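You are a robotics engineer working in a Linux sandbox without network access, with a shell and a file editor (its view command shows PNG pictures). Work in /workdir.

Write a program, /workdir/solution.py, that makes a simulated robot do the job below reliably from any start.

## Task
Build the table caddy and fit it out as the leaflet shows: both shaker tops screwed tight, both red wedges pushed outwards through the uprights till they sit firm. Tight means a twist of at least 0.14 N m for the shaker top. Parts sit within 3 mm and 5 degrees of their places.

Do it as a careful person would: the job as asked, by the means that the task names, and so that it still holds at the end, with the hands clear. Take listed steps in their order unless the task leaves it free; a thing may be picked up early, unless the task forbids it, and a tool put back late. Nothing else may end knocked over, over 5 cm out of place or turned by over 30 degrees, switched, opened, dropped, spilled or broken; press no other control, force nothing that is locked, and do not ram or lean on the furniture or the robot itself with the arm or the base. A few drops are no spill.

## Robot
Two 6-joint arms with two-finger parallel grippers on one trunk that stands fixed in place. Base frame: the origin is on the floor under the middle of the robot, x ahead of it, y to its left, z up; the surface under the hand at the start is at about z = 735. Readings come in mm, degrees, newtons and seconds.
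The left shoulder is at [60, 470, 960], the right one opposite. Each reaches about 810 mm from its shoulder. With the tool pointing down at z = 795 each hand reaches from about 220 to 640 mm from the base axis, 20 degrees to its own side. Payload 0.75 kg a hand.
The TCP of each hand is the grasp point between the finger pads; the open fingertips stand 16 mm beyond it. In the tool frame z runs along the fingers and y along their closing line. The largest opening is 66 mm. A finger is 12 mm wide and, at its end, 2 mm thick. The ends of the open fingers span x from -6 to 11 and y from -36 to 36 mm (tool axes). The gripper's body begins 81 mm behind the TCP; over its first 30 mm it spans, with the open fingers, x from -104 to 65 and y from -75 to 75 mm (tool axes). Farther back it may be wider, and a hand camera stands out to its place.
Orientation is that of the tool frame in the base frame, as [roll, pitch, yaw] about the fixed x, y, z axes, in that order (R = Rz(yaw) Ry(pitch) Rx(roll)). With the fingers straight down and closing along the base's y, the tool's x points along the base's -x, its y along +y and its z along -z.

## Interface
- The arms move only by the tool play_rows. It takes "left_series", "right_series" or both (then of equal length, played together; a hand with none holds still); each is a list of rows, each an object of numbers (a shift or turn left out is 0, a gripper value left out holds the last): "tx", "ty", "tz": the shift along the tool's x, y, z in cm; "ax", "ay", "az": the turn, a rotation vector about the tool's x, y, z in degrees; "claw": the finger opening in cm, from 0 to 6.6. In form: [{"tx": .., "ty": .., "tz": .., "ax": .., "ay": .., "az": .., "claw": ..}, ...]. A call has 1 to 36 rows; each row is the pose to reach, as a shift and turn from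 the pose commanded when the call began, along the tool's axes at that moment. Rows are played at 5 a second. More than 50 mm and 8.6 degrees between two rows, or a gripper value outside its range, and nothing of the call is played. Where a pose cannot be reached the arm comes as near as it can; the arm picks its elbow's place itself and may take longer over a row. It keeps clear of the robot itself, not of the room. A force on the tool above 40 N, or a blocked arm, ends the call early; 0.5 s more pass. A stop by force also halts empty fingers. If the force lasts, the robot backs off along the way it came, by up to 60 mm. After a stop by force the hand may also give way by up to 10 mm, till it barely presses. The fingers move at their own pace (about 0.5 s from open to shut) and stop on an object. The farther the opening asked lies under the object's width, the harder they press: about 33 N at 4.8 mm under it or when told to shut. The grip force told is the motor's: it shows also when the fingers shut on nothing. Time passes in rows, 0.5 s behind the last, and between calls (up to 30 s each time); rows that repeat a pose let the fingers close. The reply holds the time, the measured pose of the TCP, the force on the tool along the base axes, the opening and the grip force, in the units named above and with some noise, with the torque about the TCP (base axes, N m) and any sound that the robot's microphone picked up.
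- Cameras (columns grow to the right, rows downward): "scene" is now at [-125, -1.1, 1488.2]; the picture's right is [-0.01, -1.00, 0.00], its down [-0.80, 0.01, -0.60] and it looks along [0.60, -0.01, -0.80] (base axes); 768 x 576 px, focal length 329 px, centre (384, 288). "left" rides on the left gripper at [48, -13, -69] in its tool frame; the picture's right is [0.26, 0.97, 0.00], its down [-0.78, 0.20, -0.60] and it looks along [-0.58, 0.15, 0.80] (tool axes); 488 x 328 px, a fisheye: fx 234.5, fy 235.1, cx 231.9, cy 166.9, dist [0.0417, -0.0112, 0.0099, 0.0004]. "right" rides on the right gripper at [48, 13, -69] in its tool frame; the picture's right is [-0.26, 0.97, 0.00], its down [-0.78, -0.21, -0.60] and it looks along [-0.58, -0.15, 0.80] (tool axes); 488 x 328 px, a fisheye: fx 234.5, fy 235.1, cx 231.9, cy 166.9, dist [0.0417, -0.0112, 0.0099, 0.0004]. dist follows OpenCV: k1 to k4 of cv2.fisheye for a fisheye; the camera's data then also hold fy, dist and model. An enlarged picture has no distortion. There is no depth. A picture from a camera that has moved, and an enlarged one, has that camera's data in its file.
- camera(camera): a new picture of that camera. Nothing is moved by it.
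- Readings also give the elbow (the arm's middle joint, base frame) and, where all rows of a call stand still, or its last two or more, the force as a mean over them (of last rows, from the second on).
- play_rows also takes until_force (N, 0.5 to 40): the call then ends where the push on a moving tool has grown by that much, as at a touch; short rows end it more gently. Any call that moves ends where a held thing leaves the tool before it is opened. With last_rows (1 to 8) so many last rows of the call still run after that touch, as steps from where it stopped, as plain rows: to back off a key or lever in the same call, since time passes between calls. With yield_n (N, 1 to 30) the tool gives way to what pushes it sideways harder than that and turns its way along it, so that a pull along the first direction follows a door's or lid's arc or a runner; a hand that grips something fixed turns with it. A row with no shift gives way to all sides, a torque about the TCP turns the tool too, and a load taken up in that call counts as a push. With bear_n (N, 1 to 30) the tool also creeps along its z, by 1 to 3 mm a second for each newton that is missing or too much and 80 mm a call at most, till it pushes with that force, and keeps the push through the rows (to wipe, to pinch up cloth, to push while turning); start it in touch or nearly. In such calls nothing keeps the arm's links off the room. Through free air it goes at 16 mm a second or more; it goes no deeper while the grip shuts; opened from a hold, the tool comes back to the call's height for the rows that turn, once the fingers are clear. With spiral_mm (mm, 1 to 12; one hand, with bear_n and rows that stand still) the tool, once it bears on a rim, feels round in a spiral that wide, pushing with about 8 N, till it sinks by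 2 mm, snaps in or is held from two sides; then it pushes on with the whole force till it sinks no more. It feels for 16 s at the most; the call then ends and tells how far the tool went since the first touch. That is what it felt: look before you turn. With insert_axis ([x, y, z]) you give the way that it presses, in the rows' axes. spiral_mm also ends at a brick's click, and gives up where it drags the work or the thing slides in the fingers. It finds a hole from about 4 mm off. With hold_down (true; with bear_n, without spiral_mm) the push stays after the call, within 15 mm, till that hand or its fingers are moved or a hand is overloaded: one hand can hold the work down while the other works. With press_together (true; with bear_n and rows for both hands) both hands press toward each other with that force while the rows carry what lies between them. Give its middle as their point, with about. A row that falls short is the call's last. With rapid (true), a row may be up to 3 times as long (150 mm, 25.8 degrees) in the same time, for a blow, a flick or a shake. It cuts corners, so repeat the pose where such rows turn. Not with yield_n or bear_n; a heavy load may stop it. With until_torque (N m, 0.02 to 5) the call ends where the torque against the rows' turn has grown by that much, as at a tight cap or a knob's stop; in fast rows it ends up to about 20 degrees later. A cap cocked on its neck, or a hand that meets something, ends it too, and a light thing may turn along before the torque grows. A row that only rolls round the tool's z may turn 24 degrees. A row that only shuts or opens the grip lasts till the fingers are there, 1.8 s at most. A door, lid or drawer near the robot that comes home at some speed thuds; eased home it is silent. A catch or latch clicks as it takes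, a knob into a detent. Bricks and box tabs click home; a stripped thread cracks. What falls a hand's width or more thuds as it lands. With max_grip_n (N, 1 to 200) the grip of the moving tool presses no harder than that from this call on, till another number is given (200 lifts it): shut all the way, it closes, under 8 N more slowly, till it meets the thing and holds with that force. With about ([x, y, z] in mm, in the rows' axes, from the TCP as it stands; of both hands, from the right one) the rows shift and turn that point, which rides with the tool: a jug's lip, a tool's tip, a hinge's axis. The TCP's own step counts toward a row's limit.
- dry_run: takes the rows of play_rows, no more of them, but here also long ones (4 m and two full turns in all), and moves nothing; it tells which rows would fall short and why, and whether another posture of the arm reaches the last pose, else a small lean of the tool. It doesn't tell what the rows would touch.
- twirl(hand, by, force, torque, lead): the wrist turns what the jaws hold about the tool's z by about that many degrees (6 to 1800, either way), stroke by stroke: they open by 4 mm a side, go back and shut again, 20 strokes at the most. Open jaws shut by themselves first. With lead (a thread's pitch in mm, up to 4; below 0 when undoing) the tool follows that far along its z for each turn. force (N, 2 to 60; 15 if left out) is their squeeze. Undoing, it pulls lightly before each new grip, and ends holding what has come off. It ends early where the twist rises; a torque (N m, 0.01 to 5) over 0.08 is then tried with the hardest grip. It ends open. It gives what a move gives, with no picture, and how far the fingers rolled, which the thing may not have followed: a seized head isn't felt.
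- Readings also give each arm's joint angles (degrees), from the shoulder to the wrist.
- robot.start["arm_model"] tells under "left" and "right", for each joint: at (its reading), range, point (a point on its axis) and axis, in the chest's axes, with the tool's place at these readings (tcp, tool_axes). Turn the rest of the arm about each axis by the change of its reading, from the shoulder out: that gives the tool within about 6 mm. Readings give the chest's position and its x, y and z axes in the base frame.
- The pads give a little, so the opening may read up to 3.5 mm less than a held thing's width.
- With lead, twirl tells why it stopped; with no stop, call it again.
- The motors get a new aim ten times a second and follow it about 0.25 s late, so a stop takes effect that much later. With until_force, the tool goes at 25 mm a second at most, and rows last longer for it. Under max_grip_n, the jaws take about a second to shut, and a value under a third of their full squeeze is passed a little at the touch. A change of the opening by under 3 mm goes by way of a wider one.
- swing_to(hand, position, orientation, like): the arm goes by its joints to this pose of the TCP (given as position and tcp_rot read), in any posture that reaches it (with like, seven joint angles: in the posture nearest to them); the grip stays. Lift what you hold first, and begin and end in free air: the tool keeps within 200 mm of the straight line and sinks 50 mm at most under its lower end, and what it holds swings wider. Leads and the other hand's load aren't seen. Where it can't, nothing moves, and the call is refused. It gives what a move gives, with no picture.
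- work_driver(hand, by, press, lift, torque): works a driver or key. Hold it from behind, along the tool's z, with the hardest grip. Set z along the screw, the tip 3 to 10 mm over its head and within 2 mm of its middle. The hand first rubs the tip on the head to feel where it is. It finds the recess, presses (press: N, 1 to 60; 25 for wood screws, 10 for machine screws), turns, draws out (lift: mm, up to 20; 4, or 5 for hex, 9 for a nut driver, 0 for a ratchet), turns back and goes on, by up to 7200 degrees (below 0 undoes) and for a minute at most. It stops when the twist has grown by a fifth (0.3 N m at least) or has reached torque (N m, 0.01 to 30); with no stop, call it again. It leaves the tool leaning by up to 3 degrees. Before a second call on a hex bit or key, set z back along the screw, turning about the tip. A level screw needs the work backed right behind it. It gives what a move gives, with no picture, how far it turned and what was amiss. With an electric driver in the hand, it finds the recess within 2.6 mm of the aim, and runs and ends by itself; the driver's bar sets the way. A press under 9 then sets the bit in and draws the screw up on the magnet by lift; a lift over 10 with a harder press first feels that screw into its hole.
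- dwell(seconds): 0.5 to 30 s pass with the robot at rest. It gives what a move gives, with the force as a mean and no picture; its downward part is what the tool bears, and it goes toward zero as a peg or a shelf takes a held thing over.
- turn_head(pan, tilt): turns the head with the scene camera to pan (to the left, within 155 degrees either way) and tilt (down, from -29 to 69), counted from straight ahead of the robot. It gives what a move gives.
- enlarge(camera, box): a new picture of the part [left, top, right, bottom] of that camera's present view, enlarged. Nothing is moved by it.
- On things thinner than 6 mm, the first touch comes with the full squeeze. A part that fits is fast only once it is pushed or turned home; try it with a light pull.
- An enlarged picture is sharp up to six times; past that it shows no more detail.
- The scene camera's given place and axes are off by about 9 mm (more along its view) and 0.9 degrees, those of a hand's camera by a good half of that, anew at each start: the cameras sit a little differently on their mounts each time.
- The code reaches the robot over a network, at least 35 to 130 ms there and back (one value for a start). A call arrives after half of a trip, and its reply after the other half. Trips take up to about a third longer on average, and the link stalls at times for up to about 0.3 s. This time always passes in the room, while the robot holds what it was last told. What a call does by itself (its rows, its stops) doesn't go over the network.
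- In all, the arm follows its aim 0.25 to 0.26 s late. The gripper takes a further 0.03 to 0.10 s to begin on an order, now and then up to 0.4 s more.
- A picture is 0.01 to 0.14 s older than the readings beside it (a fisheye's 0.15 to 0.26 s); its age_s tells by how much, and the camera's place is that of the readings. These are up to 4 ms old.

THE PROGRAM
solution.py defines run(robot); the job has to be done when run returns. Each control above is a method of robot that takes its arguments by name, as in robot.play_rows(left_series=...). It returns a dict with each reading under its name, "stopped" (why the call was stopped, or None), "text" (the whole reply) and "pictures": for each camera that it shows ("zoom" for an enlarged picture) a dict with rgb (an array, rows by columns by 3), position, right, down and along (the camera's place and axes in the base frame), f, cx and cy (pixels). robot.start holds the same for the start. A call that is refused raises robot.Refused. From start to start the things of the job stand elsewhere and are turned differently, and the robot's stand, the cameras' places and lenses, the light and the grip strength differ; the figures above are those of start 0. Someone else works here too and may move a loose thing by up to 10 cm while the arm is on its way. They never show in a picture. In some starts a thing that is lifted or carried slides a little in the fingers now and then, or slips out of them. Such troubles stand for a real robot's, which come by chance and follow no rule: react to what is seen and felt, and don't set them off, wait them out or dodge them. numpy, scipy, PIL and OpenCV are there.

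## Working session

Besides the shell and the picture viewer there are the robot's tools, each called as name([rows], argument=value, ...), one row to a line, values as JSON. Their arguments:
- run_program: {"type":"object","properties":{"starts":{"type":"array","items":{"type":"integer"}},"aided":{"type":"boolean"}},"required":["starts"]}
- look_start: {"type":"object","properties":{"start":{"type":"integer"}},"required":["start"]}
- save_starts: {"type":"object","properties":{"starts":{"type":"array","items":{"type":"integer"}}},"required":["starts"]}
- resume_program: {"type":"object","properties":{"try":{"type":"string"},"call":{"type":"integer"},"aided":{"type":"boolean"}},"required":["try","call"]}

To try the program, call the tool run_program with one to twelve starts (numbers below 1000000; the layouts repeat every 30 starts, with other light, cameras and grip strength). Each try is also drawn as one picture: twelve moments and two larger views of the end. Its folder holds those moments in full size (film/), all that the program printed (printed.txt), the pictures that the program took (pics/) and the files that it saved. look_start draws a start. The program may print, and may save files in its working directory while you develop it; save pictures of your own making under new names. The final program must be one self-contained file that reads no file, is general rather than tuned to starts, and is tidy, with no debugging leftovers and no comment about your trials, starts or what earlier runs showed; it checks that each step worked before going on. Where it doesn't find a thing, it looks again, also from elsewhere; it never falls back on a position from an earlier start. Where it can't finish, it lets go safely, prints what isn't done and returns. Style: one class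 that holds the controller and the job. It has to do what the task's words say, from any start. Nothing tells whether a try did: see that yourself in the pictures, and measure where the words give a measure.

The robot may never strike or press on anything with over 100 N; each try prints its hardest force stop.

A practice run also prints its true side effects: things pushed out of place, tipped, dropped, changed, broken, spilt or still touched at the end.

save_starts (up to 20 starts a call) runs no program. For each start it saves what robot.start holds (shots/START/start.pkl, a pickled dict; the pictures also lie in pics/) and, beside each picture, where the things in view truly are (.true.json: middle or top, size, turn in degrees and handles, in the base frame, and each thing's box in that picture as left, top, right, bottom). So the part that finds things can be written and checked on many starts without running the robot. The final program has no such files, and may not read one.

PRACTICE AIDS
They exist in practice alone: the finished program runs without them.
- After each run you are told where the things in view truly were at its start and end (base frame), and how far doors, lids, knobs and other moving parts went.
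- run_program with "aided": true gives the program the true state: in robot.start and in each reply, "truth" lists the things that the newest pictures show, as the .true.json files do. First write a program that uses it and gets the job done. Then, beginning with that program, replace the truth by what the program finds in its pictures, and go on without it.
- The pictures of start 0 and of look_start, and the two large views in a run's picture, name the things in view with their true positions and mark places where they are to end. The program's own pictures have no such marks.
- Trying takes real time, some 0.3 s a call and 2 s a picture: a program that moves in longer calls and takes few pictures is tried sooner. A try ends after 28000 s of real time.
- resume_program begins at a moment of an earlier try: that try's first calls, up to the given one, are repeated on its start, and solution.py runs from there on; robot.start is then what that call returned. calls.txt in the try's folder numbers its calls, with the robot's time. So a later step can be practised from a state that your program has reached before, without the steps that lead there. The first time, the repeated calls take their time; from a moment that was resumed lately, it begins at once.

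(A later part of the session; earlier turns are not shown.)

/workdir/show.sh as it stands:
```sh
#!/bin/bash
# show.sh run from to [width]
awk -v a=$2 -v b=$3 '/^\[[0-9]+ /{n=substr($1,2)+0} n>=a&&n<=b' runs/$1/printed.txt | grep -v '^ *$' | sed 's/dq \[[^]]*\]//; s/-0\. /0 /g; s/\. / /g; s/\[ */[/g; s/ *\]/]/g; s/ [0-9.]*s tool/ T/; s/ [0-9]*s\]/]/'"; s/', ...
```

```bash
cd /workdir; ./show.sh 025_start0 0 400 200 | grep -v SEEN | sed 's/contact err//; s/TRUTH base[^|]*//; s/ Tz.* w/ w/' | cut -c1-150 | head -120
```

```text
[1] >> install handle bar
[1] >> pick handle bar
[4] measure [sr] m0.97 n442 s0.9 T [-0.1 0 -0.1 0 -0.1 0] | handle bar m0.96 n399 [0 0 0 0 0 0.1]
[10] drive r 6  [-1.6 0.7 -0.1 0.3 0 0] F [0.2, 0.7, 2.0] T [0.03, 0.13, -0.07] w 53.6
[14] measure [sr] m0.98 n384 s1.8 T [0 0 0.1 0 0 0] | handle bar m0.98 n345 [-0.8 0.8 -0.3 0 -0.2 0.1]
[14] >> lower right base
[17] measure [sr] m0.95 n2381 s4.5 T [0 0.2 -0.1 0 0 0.1] | handle bar m0.98 n342 [0.2 -0.1 0.2 0.1 0 0.1] | upright m0.85 n164 [0.2 0 0 -0.1 -0.3 0] 
[22] measure [sr] m0.95 n2208 s2.6 T [0.2 -0.1 -0.1 0 0 0.1] | handle bar m0.97 n344 [0.1 -0.1 0 0 0 0.1] | upright m0.89 n143 [-0.1 -0.2 0 -0.1 0 0] 
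[28] drive r 6  [-0.2 0.9 4.3 0.2 -0.1 0.2] F [7.1, 9.0, 2.7] T [-0.12, 0.07, 0.0] w 35.1
[29] drive r 8  [1.2 1 1.9 0.2 -0.1 0.1] F [2.3, 3.7, 8.2] T [-0.27, 0.23, 0.07] w 35.1
[31] measure [sr] m0.94 n2329 s4.4 T [-0.1 0 0.2 0 0 -0.1] | handle bar m0.96 n278 [-0.1 0 0 -0.1 0.2 0] | upright m0.89 n136 [0 0.1 0 -0.3 0.1 -0.1] 
[31] >> release right
[35] measure [sr] m0.96 n358 s1.3 T [-0.2 -0.3 -0.1 -0.1 0 -0.1] | handle bar m0.96 n325 [-0.1 -1 0.1 0 0 0]
[36] | bar [-1 1.] z186.0 y0 t0
[37] | upright [-108 0.] z1.0 y0 t0 | upright [108 1.] z1.0 y-180 t0
[37] right 57
[37] >> pick wedge
[40] measure [sr] m0.94 n285 s2.4 T [-0.4 0.1 0.1 0.2 0.1 0.1] | wedge m0.93 n209 [0 -0.1 -0.1 0 0 0.2]
[46] drive r 6  [-0.1 0.1 0 0.1 -0.1 0] F [1.5, 0.1, 2.0] T [-0.05, 0.16, -0.11] w 28.1
[50] measure [sr] m0.99 n209 s1.6 T [0.4 0.2 0.2 0.1 0 0] | wedge m1.00 n159 [-0.3 -0.3 -0.1 0 0 0.2]
[53] measure [sr] m0.92 n1418 s3.2 T [0 -0.1 0 0 0.1 0] | wedge m0.92 n157 [0.1 -0.3 0.1 -0.2 0 0.3] | upright m0.90 n150 [-0.8 0 -0.1 0.3 0.2 0.1] | 
[60] measure [sr] m0.92 n1432 s2.8 T [-0.2 0.1 0.2 0 0 0] | wedge m0.95 n157 [-0.3 0.1 0.3 0.1 0.6 0] | upright m0.86 n192 [0.5 0.2 0 0.1 -0.1 -0.1] |
[65] rel [-35.29 0.6 1.8 0.06 0.09 -0.05]
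[66] drive r 7  [0.5 1.4 1.8 0.2 -0.3 -0.1] F [-6.6, -6.9, -1.9] T [0.15, -0.08, -0.06] w 8.8
[66] rel [-20.6 -0.62 3.41 -0.34 -0.15 -0.12]
[67] drive r 8  [0.2 0.6 1.3 0.3 -0.3 -0.1] F [-5.7, -7.8, -0.9] T [0.11, -0.04, -0.08] w 8.8
[67] rel [-4.33 -0.35 0.92 -0.26 -0.27 -0.07]
[69] measure [sr] m0.94 n1172 s4.0 T [0.3 0 -0.1 0 0 0] | wedge m0.95 n109 [0.2 0 -0.2 0.1 0.1 0.2] | upright m0.88 n177 [-0.1 -0.3 0.2 -0.9 0 0.1] | 
[69] rel [-7.26 -0.57 0.61 -0.16 -0.47 0.16]
[70] | wedge [-101 0.] z201.0 y-180 t1
[70] >> release right
[74] measure [sr] m0.88 n256 s1.9 T [-0.2 0 0.1 0 0.1 0.1] | wedge m0.86 n167 [-0.6 -2.6 -0.2 0.6 1 0.5]
[74] rel [-9.86 0.04 0.44 0.86 -1.11 0.64]
[75] | wedge [-99 1.] z200.0 y-180 t0
[75] squeeze left 7.0
[79] measure [sl] m0.90 n145 s1.9 T [-0.5 0 -0.2 0.1 0.1 0.1] | wedge m0.90 n85 [0.3 0.2 -0.4 -0.6 -0.7 -0.6]
[88] w 32.5 33.2
[90] measure [sl] m0.78 n95 s3.0 T [0.2 -0.1 0.1 0 0 0] | wedge m0.78 n95 [-2.6 9.2 -0.1 -0.2 -1.5 -0.8]
[90] rel [-0.5 2.34 0.01 -1.37 -0.39 -0.81]
[91] | wedge [-108 -2.] z200.0 y-180 t1
[92] | upright [-107 -1.] z1.0 y0 t1 | upright [108 -0.] z1.0 y-180 t0
[94] w 30.2 33.7
[96] measure [sl] m0.82 n91 s1.7 T [0 0 0 0 0 0.] | wedge m0.82 n91 [2.9 2.4 0 0.1 1.3 -0.7]
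[96] rel [1.87 -0.6 -0.05 -0.11 -0.48 -1.5]
[97] | wedge [-111 1.] z200.0 y179 t0
[98] | upright [-107 0.] z2.0 y0 t0 | upright [108 1.] z1.0 y-180 t0
[101] | plate [-2 0.] z46.0 y0 t0 | bar [-8 0.] z186.0 y0 t0 | upright [-112 0.] z1.0 y0 t2 | holder [45 57.] z16.0 y90 t0 | shaker [65 -56.] z16.0 y-
[101] right 54
[101] >> pick wedge
[105] measure [sr] m0.92 n297 s1.4 T [0 -0.2 -0.5 0.1 0 0] | wedge m0.92 n212 [-0.1 0 0.1 0 0 0.1]
[111] drive r 6  [0 -1.2 -0.3 0.1 -0.1 0.1] F [0.8, -0.7, 2.3] T [0.0, 0.2, -0.03] w 27.8
[115] measure [sr] m0.90 n209 s1.8 T [0 -0.1 0 -0.1 0.1 0] | wedge m0.90 n148 [0.3 -0.8 0.2 0.1 0.8 0.4]
[119] measure [sr] m0.92 n1800 s6.4 T [-0.1 0 -0.2 0 0 0] | wedge m0.98 n154 [-0.1 0.1 -0.4 -0.1 0.5 -0.2] | upright m0.92 n139 [1.5 -0.7 0.3 -2.2 -0.
[126] measure [sr] m0.93 n1780 s4.0 T [0.1 -0.2 0.3 0.1 0 0] | wedge m0.99 n145 [0.2 -0.1 0.3 -0.4 -0.3 -0.2] | upright m0.95 n163 [0.4 -0.2 0.1 -0.1 
[127] rel [-34.77 -0.46 1.49 -0.02 0.05 -0.3]
[128] drive r 7  [-0.1 1.3 -0.2 0.2 -0.1 -0.2] F [7.6, 8.8, -0.2] T [-0.04, 0.04, -0.02] w 8.8
[128] rel [-23.36 -0.15 1.22 0.1 0.18 -0.17]
[129] drive r 8  [-0.6 0.7 1.6 0.3 -0.1 -0.1] F [2.7, 2.8, -2.1] T [0.11, -0.04, -0.02] w 8.8
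[129] rel [-5.83 -0.57 0.97 0.06 0.31 -0.1]
[131] measure [sr] m0.91 n1498 s4.0 T [0 0.2 -0.3 0 -0.1 0] | wedge m0.95 n95 [-0.1 0.2 -0.4 0.4 0.3 0.2] | upright m0.91 n142 [-0.1 0.3 0 0.7 0 0] | 
[131] rel [-8.12 -0.46 0.47 -0.19 0.78 0.2]
[132] | wedge [91 -0.] z200.0 y1 t0 | wedge [-117 0.] z200.0 y179 t0
[132] >> release right
[136] measure [sr] m0.99 n171 s1.9 T [0 -0.1 0.2 0 0.1 0.1] | wedge m0.98 n134 [1 -0.1 -0.6 -0.3 -2.5 -0.2]
[136] rel [-7.97 0.51 -0.15 2.35 0.5 0]
[137] | wedge [91 -0.] z200.0 y1 t0 | wedge [-117 0.] z200.0 y179 t0
[137] squeeze right 9.0
[140] measure [sr] m0.94 n387 s2.8 T [0 -0.1 0.2 0 0.2 -0.1] | wedge m0.96 n171 [-0.7 0.1 0.2 -0.2 2.1 0.1]
[148] w 32.1 33.1
[150] measure [sr] m0.93 n264 s3.5 T [-0.1 0.3 -0.1 0 0.2 0] | wedge m0.92 n127 [2 -11.5 -0.3 0.2 0 0.3]
[150] rel [3.46 1.82 -0.27 0.24 0.6 0.49]
[151] | wedge [103 2.] z200.0 y1 t0 | wedge [-116 1.] z200.0 y179 t0
[152] | upright [-112 0.] z1.0 y0 t2 | upright [104 2.] z1.0 y-180 t2
[154] w 29.8 33.4
[156] measure [sr] m0.91 n272 s2.3 T [0 -0.1 0 0 0.1 0] | wedge m0.97 n118 [0 -5 -0.2 -0.4 -0.2 -1.3]
[156] rel [8.45 1.82 -0.46 0.39 0.21 -0.76]
[157] | wedge [108 2.] z199.0 y0 t1 | wedge [-112 1.] z200.0 y179 t0
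[158] | upright [-111 0.] z1.0 y0 t1 | upright [105 2.] z1.0 y-180 t1
[161] | plate [0 0.] z46.0 y0 t0 | bar [2 -0.] z186.0 y0 t0 | upright [-107 0.] z1.0 y0 t0 | wedge [113 1.] z199.0 y0 t0 | holder [45 57.] z16.0 y90 t
[162] wall 201 robot 190
```

View /workdir/runs/025_start0/film.png

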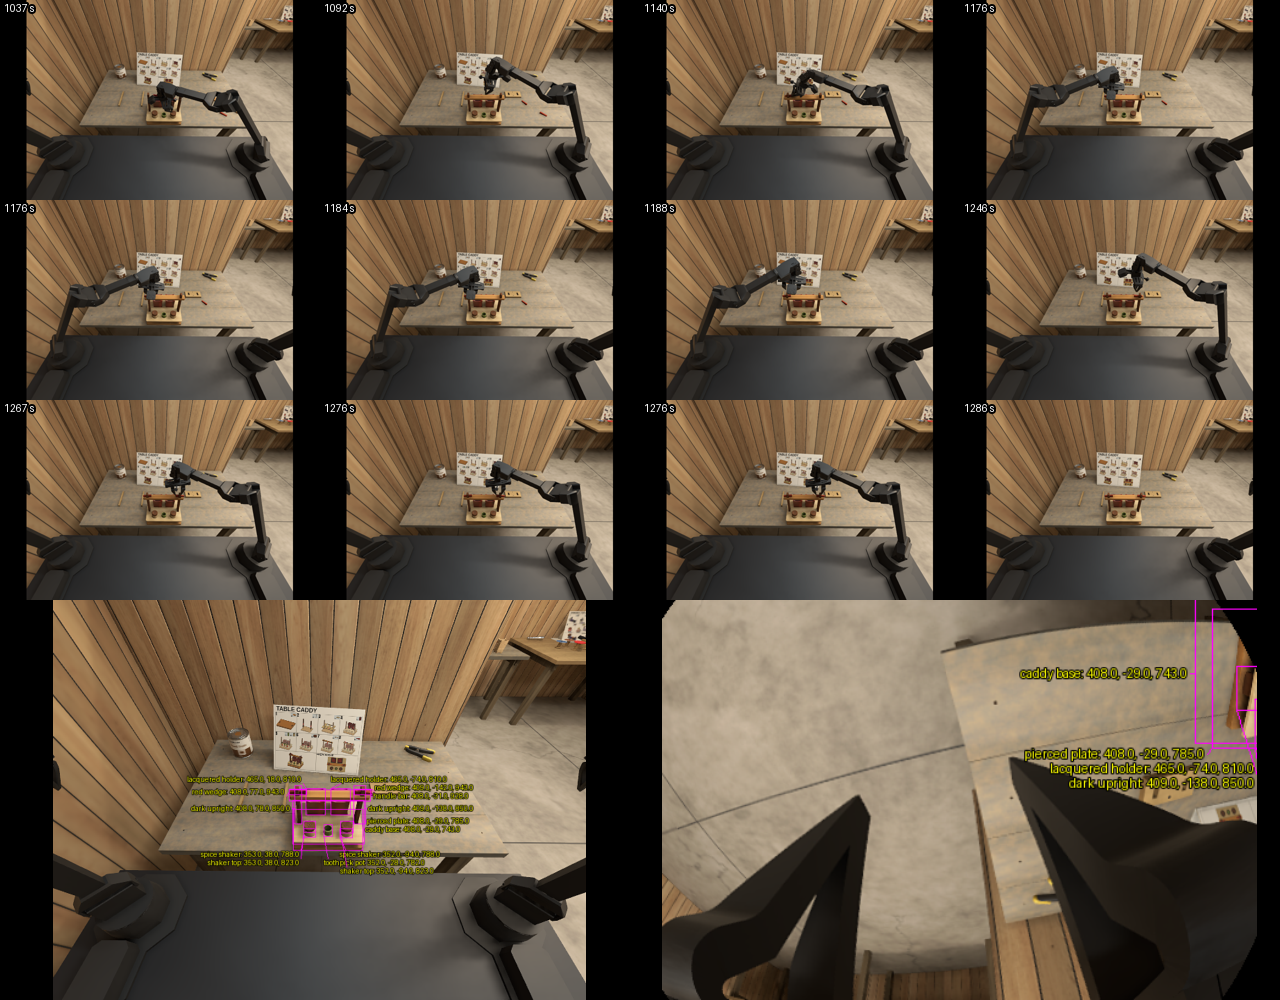

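```bash
cd /workdir && ls -la . src dev && wc -l src/*.py dev/*.py
```

```text
.:
total 360
drwxr-xr-x  8 agent agent   4096 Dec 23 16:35 .
drwxr-xr-x 22 root  root    4096 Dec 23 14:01 ..
-rw-r--r--  1 agent agent    514 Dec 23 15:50 build.py
drwxr-xr-x  2 agent agent   4096 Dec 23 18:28 dev
-rw-r--r--  1 agent agent    654 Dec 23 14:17 mont.py
drwxr-xr-x  2 agent agent   4096 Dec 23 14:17 pics
drwxr-xr-x 35 agent agent   4096 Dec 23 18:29 runs
drwxr-xr-x 32 agent agent   4096 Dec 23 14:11 shots
-rwxr-xr-x  1 agent agent    309 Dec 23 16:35 show.sh
-rw-r--r--  1 agent agent 268577 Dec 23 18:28 solution.py
drwxr-xr-x  2 agent agent   4096 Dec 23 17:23 src
drwxr-xr-x  3 agent agent   4096 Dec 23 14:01 start0
-rw-r--r--  1 agent agent    757 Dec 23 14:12 tab.py
-rw-r--r--  1 agent agent  42129 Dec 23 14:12 tab.txt

dev:
total 488
drwxr-xr-x 2 agent agent   4096 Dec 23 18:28 .
drwxr-xr-x 8 agent agent   4096 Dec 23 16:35 ..
-rw-r--r-- 1 agent agent   1094 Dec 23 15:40 cams.pkl
-rw-r--r-- 1 agent agent   1876 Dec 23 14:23 e2.py
-rw-r--r-- 1 agent agent   2478 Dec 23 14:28 e3.py
-rw-r--r-- 1 agent agent   1211 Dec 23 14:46 e4.py
-rw-r--r-- 1 agent agent   2413 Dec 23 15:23 e5.py
-rw-r--r-- 1 agent agent   1498 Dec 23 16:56 fake.py
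-rw-r--r-- 1 agent agent 294868 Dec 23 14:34 kin.pkl
-rw-r--r-- 1 agent agent   2282 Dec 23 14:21 kin.py
-rw-r--r-- 1 agent agent   6742 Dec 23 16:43 lib.py
-rw-r--r-- 1 agent agent    733 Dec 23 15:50 m1.py
-rw-r--r-- 1 agent agent   2312 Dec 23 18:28 m10.py
-rw-r--r-- 1 agent agent    941 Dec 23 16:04 m2.py
-rw-r--r-- 1 agent agent    314 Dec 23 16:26 m3.py
-rw-r--r-- 1 agent agent    905 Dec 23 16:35 m4.py
-rw-r--r-- 1 agent agent   2365 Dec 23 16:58 m5.py
-rw-r--r-- 1 agent agent   1880 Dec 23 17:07 m6.py
-rw-r--r-- 1 agent agent   3287 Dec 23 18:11 m7.py
-rw-r--r-- 1 agent agent   3484 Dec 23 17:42 m8.py
-rw-r--r-- 1 agent agent   4512 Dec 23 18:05 m9.py
-rw-r--r-- 1 agent agent   5981 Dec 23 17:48 spy.py
-rw-r--r-- 1 agent agent   1654 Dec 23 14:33 t1.py
-rw-r--r-- 1 agent agent   2633 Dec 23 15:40 t10.py
-rw-r--r-- 1 agent agent   2014 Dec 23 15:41 t11.py
-rw-r--r-- 1 agent agent   1258 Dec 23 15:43 t12.py
-rw-r--r-- 1 agent agent   2163 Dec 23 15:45 t13.py
-rw-r--r-- 1 agent agent    923 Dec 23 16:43 t14.py
-rw-r--r-- 1 agent agent    523 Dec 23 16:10 t15.py
-rw-r--r-- 1 agent agent    812 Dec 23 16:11 t16.py
-rw-r--r-- 1 agent agent    789 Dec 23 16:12 t17.py
-rw-r--r-- 1 agent agent    566 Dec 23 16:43 t18.py
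-rw-r--r-- 1 agent agent    598 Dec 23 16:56 t19.py
-rw-r--r-- 1 agent agent   2091 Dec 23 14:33 t2.py
-rw-r--r-- 1 agent agent   1855 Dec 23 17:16 t20.py
-rw-r--r-- 1 agent agent   1910 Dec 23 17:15 t21.py
-rw-r--r-- 1 agent agent    670 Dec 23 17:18 t22.py
-rw-r--r-- 1 agent agent   1926 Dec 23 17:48 t23.py
-rw-r--r-- 1 agent agent   1410 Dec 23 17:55 t24.py
-rw-r--r-- 1 agent agent   2476 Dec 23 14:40 t3.py
-rw-r--r-- 1 agent agent   1297 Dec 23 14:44 t4.py
-rw-r--r-- 1 agent agent    405 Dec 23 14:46 t5.py
-rw-r--r-- 1 agent agent   3230 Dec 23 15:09 t6.py
-rw-r--r-- 1 agent agent   2442 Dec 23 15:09 t7.py
-rw-r--r-- 1 agent agent   6511 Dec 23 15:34 t8.py
-rw-r--r-- 1 agent agent   1447 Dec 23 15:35 t9.py
-rw-r--r-- 1 agent agent   2088 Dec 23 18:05 two.py

src:
total 112
drwxr-xr-x 2 agent agent  4096 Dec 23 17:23 .
drwxr-xr-x 8 agent agent  4096 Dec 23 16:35 ..
-rw-r--r-- 1 agent agent  2338 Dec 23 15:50 a_geom.py
-rw-r--r-- 1 agent agent  9290 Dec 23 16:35 b_shapes.py
-rw-r--r-- 1 agent agent 13855 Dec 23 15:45 c_vision.py
-rw-r--r-- 1 agent agent  9528 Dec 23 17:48 d_arm.py
-rw-r--r-- 1 agent agent  4922 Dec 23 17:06 e_parts.py
-rw-r--r-- 1 agent agent  6282 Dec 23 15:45 f_find.py
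-rw-r--r-- 1 agent agent 26221 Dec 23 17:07 g_control.py
-rw-r--r-- 1 agent agent 13435 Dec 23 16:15 h_handle.py
    95 src/a_geom.py
   226 src/b_shapes.py
   293 src/c_vision.py
   197 src/d_arm.py
    70 src/e_parts.py
   124 src/f_find.py
   460 src/g_control.py
   237 src/h_handle.py
    42 dev/e2.py
    47 dev/e3.py
    24 dev/e4.py
    37 dev/e5.py
    28 dev/fake.py
    44 dev/kin.py
   107 dev/lib.py
    11 dev/m1.py
    27 dev/m10.py
    16 dev/m2.py
     6 dev/m3.py
    12 dev/m4.py
    36 dev/m5.py
    33 dev/m6.py
    47 dev/m7.py
    50 dev/m8.py
    57 dev/m9.py
    73 dev/spy.py
    27 dev/t1.py
    30 dev/t10.py
    25 dev/t11.py
    13 dev/t12.py
    30 dev/t13.py
    12 dev/t14.py
     9 dev/t15.py
    11 dev/t16.py
    13 dev/t17.py
     9 dev/t18.py
    12 dev/t19.py
    36 dev/t2.py
    26 dev/t20.py
    28 dev/t21.py
    10 dev/t22.py
    31 dev/t23.py
    15 dev/t24.py
    46 dev/t3.py
    25 dev/t4.py
     6 dev/t5.py
    50 dev/t6.py
    35 dev/t7.py
    87 dev/t8.py
    22 dev/t9.py
    28 dev/two.py
  3035 total
```

```bash
cd /workdir && cat src/a_geom.py src/b_shapes.py
```

```text
"""Builds the table caddy of the leaflet and fits it out.

Parts are found and followed by fitting their edges to enlarged pictures. The
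same fits calibrate the cameras and the arms while the job goes on. Lengths are
in mm, poses are 4 x 4 matrices in a frame in which the table top is level.
"""
import heapq
import itertools
from types import SimpleNamespace as Record

import cv2
import numpy as np
from scipy.spatial import ConvexHull
from scipy.spatial.transform import Rotation

TABLE = 735.0
X, Y, Z = np.eye(3)
POST, SQUARE_PITCH, SQUARE_ROW, ROUND_PITCH, ROUND_ROW = 108, 46, 57, 66, -56


# ---------------------------------------------------------------- poses

def norm(v):
    return np.linalg.norm(v, axis=-1)


def unit(v):
    v = np.asarray(v, float)
    return v / (norm(v)[..., None] + 1e-12)


def rotation(vector):
    return cv2.Rodrigues(np.asarray(vector, float))[0]


def rotation_vector(matrix):
    return Rotation.from_matrix(matrix[..., :3, :3]).as_rotvec()


def pose(matrix=np.eye(3), place=(0, 0, 0)):
    result = np.eye(4)
    result[:3, :3] = matrix[:3, :3]
    result[:3, 3] = place
    return result


def shift(*vector):
    return pose(place=np.ravel(vector))


def turn(axis, degrees):
    return pose(rotation(np.asarray(axis) * np.radians(degrees)))


def inverse(p):
    return pose(p[:3, :3].T, -p[:3, :3].T @ p[:3, 3])


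def apply(p, points):
    return np.asarray(points) @ p[:3, :3].T + p[:3, 3]


def local(p, points):
    return (np.asarray(points) - p[:3, 3]) @ p[:3, :3]


def skew(v):
    return np.array([[0, -v[2], v[1]], [v[2], 0, -v[0]], [-v[1], v[0], 0]])


def twisted(p, twist, pivot=None):
    """The pose shifted by twist[:3] and turned by twist[3:] about the pivot."""
    pivot = p[:3, 3] if pivot is None else pivot
    spin = rotation(twist[3:])
    return pose(spin @ p[:3, :3], pivot + spin @ (p[:3, 3] - pivot) + twist[:3])


def twist_between(start, end):
    return np.r_[end[:3, 3] - start[:3, 3], rotation_vector(end[:3, :3] @ start[:3, :3].T)]


def gap(start, end):
    """Distance and angle in degrees between two poses."""
    twist = twist_between(start, end)
    return norm(twist[:3]), np.degrees(norm(twist[3:]))


def heading(p):
    return np.degrees(np.arctan2(p[1, 0], p[0, 0]))


def lean(p):
    return np.degrees(np.arccos(np.clip(p[2, 2], -1, 1)))


# ---------------------------------------------------------------- shapes

def new_shape():
    """Cameras see its edges and barrels; convex pieces, added or cut out, hide; solids collide."""
    return Record(edges=np.zeros((0, 7)), barrels=[], pieces=[], hulls=[], solids=np.zeros((0, 7)))


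def rectangle(length, width, z, x=0.0, y=0.0):
    return np.array([[x + a * length / 2, y + b * width / 2, z] for a, b in ((1, 1), (-1, 1), (-1, -1), (1, -1))])


def circle(radius, z, x=0.0, y=0.0, sides=40):
    angles = np.arange(sides) * 2 * np.pi / sides
    return np.c_[x + radius * np.cos(angles), y + radius * np.sin(angles), np.full(sides, z)]


def rounded(length, width, radius, z):
    middles = rectangle(length - 2 * radius, width - 2 * radius, z)
    return np.array([middle + radius * np.array([np.cos(a), np.sin(a), 0]) for k, middle in enumerate(middles)
                     for a in (k + np.linspace(0, 1, 5)) * np.pi / 2])


def add_line(shape, points, step, weight=1.0, closed=True):
    points = np.asarray(points, float)
    for start, end in zip(points, np.roll(points, -1, 0) if closed else points[1:]):
        length = norm(end - start)
        count = max(1, int(length / step + 0.5))
        if length > 0.8:
            places = start + np.outer((np.arange(count) + 0.5) / count, end - start)
            shape.edges = np.vstack([shape.edges, np.c_[places, np.tile([*unit(end - start), weight], (count, 1))]])


def add_piece(shape, sign, *rings):
    hull = ConvexHull(np.vstack(rings))
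    shape.pieces.append((sign, np.unique(hull.equations.round(6), axis=0)))
    if sign > 0:
        shape.hulls.append(hull.points[hull.vertices])
        shape.corners = np.vstack(shape.hulls)
        shape.centre = (shape.corners.min(0) + shape.corners.max(0)) / 2
        shape.half = shape.corners.max(0) - shape.centre
        shape.radius = norm(shape.corners - shape.centre).max()


def add_hole(shape, ring, thickness, bevel, step=2.5):
    """A hole through a board, bevelled at both ends; ring(wider, z) gives its outline."""
    rings = [ring(bevel, 0), ring(0, bevel), ring(0, thickness - bevel), ring(bevel, thickness)]
    for points, weight in zip(rings, (0.6, 0.7, 1.0, 0.6)):
        add_line(shape, points, step, weight)
    for lower, upper in zip(rings, rings[1:]):
        add_piece(shape, -1, lower, upper)


def add_slot(shape, length, width, x, y, thickness, bevel):
    add_hole(shape, lambda more, z: rectangle(length + 2 * more, width + 2 * more, z, x, y), thickness, bevel)


def add_bore(shape, radius, x, y, thickness, bevel):
    add_hole(shape, lambda more, z: circle(radius + more, z, x, y), thickness, bevel, 9)


def add_solid(shape, x, y, z, rounding=0.0):
    """A box between the given limits, with its upright edges rounded."""
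    limits = np.array([x, y, z], float)
    shape.solids = np.vstack([shape.solids, [*limits.mean(1), *np.ptp(limits, axis=1) / 2, rounding]])


def add_prism(shape, first, second, step):
    add_line(shape, first, step)
    add_line(shape, second, step)
    for ends in zip(first, second):
        add_line(shape, ends, step, closed=False)


def block_shape(*blocks):
    shape = new_shape()
    for limits in blocks:
        add_piece(shape, 1, list(itertools.product(*limits)))
        add_solid(shape, *limits)
    return shape


def board_shape(length, width, thickness, slot, bevel):
    shape = new_shape()
    bottom, top = (rounded(length - 0.15, width - 0.15, 8, z) for z in (0.3, thickness - 0.3))
    add_line(shape, bottom, 5)
    add_line(shape, top, 5)
    add_piece(shape, 1, bottom, top, *[rounded(length - 8, width - 8, 8, z) for z in (0, thickness)])
    for x in (-POST, POST):
        add_slot(shape, *slot, x, 0, thickness, bevel)
    return shape


def turned_shape(rings, barrel, *profiles):
    """A round part: its visible rings and the profiles of its pieces, as (radius, height)."""
    shape = new_shape()
    shape.barrels.append(barrel)
    for radius, z in rings:
        add_line(shape, circle(radius, z, sides=48), 9)
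    for profile in profiles:
        add_piece(shape, 1, *[circle(radius, z, sides=24) for radius, z in profile])
        radius = max(radius for radius, _ in profile)
        add_solid(shape, (-radius, radius), (-radius, radius), (profile[0][1], profile[-1][1]), radius)
    return shape


def base_shape():
    shape = board_shape(256, 200, 16, (12.4, 30.4), 1.37)
    add_solid(shape, (-101.8, 101.8), (-100, 100), (0, 16))
    for side in (-1, 1):
        add_solid(shape, (-128, 128), (15.2 * side, 100 * side), (0, 16))
        add_solid(shape, (114.2 * side, 128 * side), (-16, 16), (0, 16))
    return shape


def plate_shape():
    shape = board_shape(256, 200, 8, (13.2, 35.2), 1.14)
    add_bore(shape, 16.9, 0, ROUND_ROW, 8, 1.14)
    add_solid(shape, (-128, 128), (-100, 24.6), (0, 8))
    add_solid(shape, (-128, 128), (89.4, 100), (0, 8))
    add_solid(shape, (-13.6, 13.6), (24, 90), (0, 8))
    for side in (-1, 1):
        add_slot(shape, 64.8, 64.8, SQUARE_PITCH * side, SQUARE_ROW, 8, 1.14)
        add_bore(shape, 21.9, ROUND_PITCH * side, ROUND_ROW, 8, 1.14)
        add_solid(shape, (78.4 * side, 128 * side), (24, 90), (0, 8))
    return shape


def bar_shape():
    shape = board_shape(270, 36, 14, (13.15, 25), 1.47)
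    add_solid(shape, (-135, 135), (-18, 18), (0, 14))
    return shape


def upright_shape():
    def face(half, x):
        return np.array([(x, y, z) for y, z in half] + [(x, -y, z) for y, z in half[::-1]])

    shape = new_shape()
    steps = [[(13.4, 0), (14.9, 1.5), (14.9, 15)], [(21.9, 15), (21.9, 44.8)],
             [(16.9, 44.8), (16.9, 183.6), (15.5, 185)], [(11.9, 185), (11.9, 224.9), (8.9, 227.9)]]
    side, slot = sum(steps, []), [(5.55, 198.2), (5.55, 212.3)]
    for half in (side, slot):
        add_prism(shape, face(half, -5.72), face(half, 5.72), 3)
    for half in steps + [slot]:
        add_piece(shape, -1 if half is slot else 1, face(half, -5.72), face(half, 5.72))
    for half in steps:
        add_solid(shape, (-5.8, 5.8), (-half[1][0], half[1][0]), (half[0][1], half[-1][1]))
    return shape


def holder_shape():
    def half(z):
        return 28.6 + 6.08 * z / 118

    def square(z, inset=0.0):
        return rectangle(2 * (half(z) - inset), 2 * (half(z) - inset), z)

    def add(points, step, weight=1.0, inset=0.0):
        for angle in range(0, 360, 90):
            add_line(shape, apply(turn(Z, angle), [(half(z) - inset, y, z) for y, z in points]), step, weight, False)

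    shape = new_shape()
    add([(half(0), 0), (half(118), 118)], 4)
    add([(-half(0), 0), (-15.9, 0), (-12.4, 8.9), (12.4, 8.9), (15.9, 0), (half(0), 0)], 3)
    for z in (24, 26.5, 40, 42.5, 76, 78.5, 92, 94.5):
        add([(-half(z), z), (half(z), z)], 9, 0.6)
    for inset in (0, 5.1):
        add([(inset - half(118), 118.2), (-17, 112), (17, 112), (half(118) - inset, 118.2)], 3, inset=inset)
    add_piece(shape, 1, square(0), square(112))
    add_piece(shape, -1, square(14, 5.1), square(112, 5.1))
    add_solid(shape, (-30.6, 30.6), (-30.6, 30.6), (0, 65))
    for side in (-1, 1):
        add_solid(shape, (28.6 * side, 33.9 * side), (-34, 34), (65, 113))
        add_solid(shape, (-34, 34), (28.6 * side, 33.9 * side), (65, 113))
    return shape


def wedge_shape():
    shape = new_shape()
    sections = [np.array([(x, half, 0), (x, half, z), (x, -half, z), (x, -half, 0)])
                for x, half, z in ((-27.85, 4.9, 16.5), (24, 4.9, 9), (27.85, 3, 8.5))]
    add_line(shape, sections[0], 1.5)
    add_line(shape, sections[-1], 1.5)
    for line in zip(*sections):
        add_line(shape, line, 2, closed=False)
    add_piece(shape, 1, *sections)
    add_solid(shape, (-28, 0), (-5, 5), (0, 16))
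    add_solid(shape, (0, 28), (-5, 5), (0, 12))
    return shape


def slab_shape(length, width, bottom, top, step):
    """A block of which only the outline of the top is looked for."""
    shape = block_shape([(-length / 2, length / 2), (-width / 2, width / 2), (bottom, top)])
    add_line(shape, rectangle(length, width, top), step)
    return shape


def rack_shape():
    shape = block_shape([(-70, 70), (-35, 35), (0, 18)])
    add_prism(shape, rectangle(139.8, 69.8, 0), rectangle(139.8, 69.8, 17.8), 4)
    return shape


def finger_shape(side):
    """A finger of the shut gripper, in the tool's frame."""
    def at(corners, thickness=None):
        return [(x, side * (7.48 * (16 - z) / 71 + x / 80 - 0.15 + (thickness(z) if thickness else 0)), z)
                for x, z in corners]

    def tapering(z):
        return min(1.14 + 0.37 * (15.44 - z), 24)

    shape = new_shape()
    front, tip, heel, back = (18.13, -35), (8.63, 15.44), (-1.3, 15.2), (-24.9, -50)
    window = [(-15.06, -50), (2.26, -1.81), (9.52, -40)]
    add_line(shape, at([front, tip, heel, back]), 1.5, closed=False)
    add_line(shape, at(window), 1.5, 0.7, closed=False)
    add_line(shape, at([front, tip], tapering), 1.5, closed=False)
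    for corners in ([tip, front, window[2], window[1]], [heel, back, window[0], window[1]], [tip, heel, window[1]],
                    [(10, -40), front, (33, -48), (33, -58), (27, -80), (10, -80)],
                    [back, (20, -54), (20, -80), (-25, -80)]):
        add_piece(shape, 1, at(corners), at(corners, tapering))
    return shape
```

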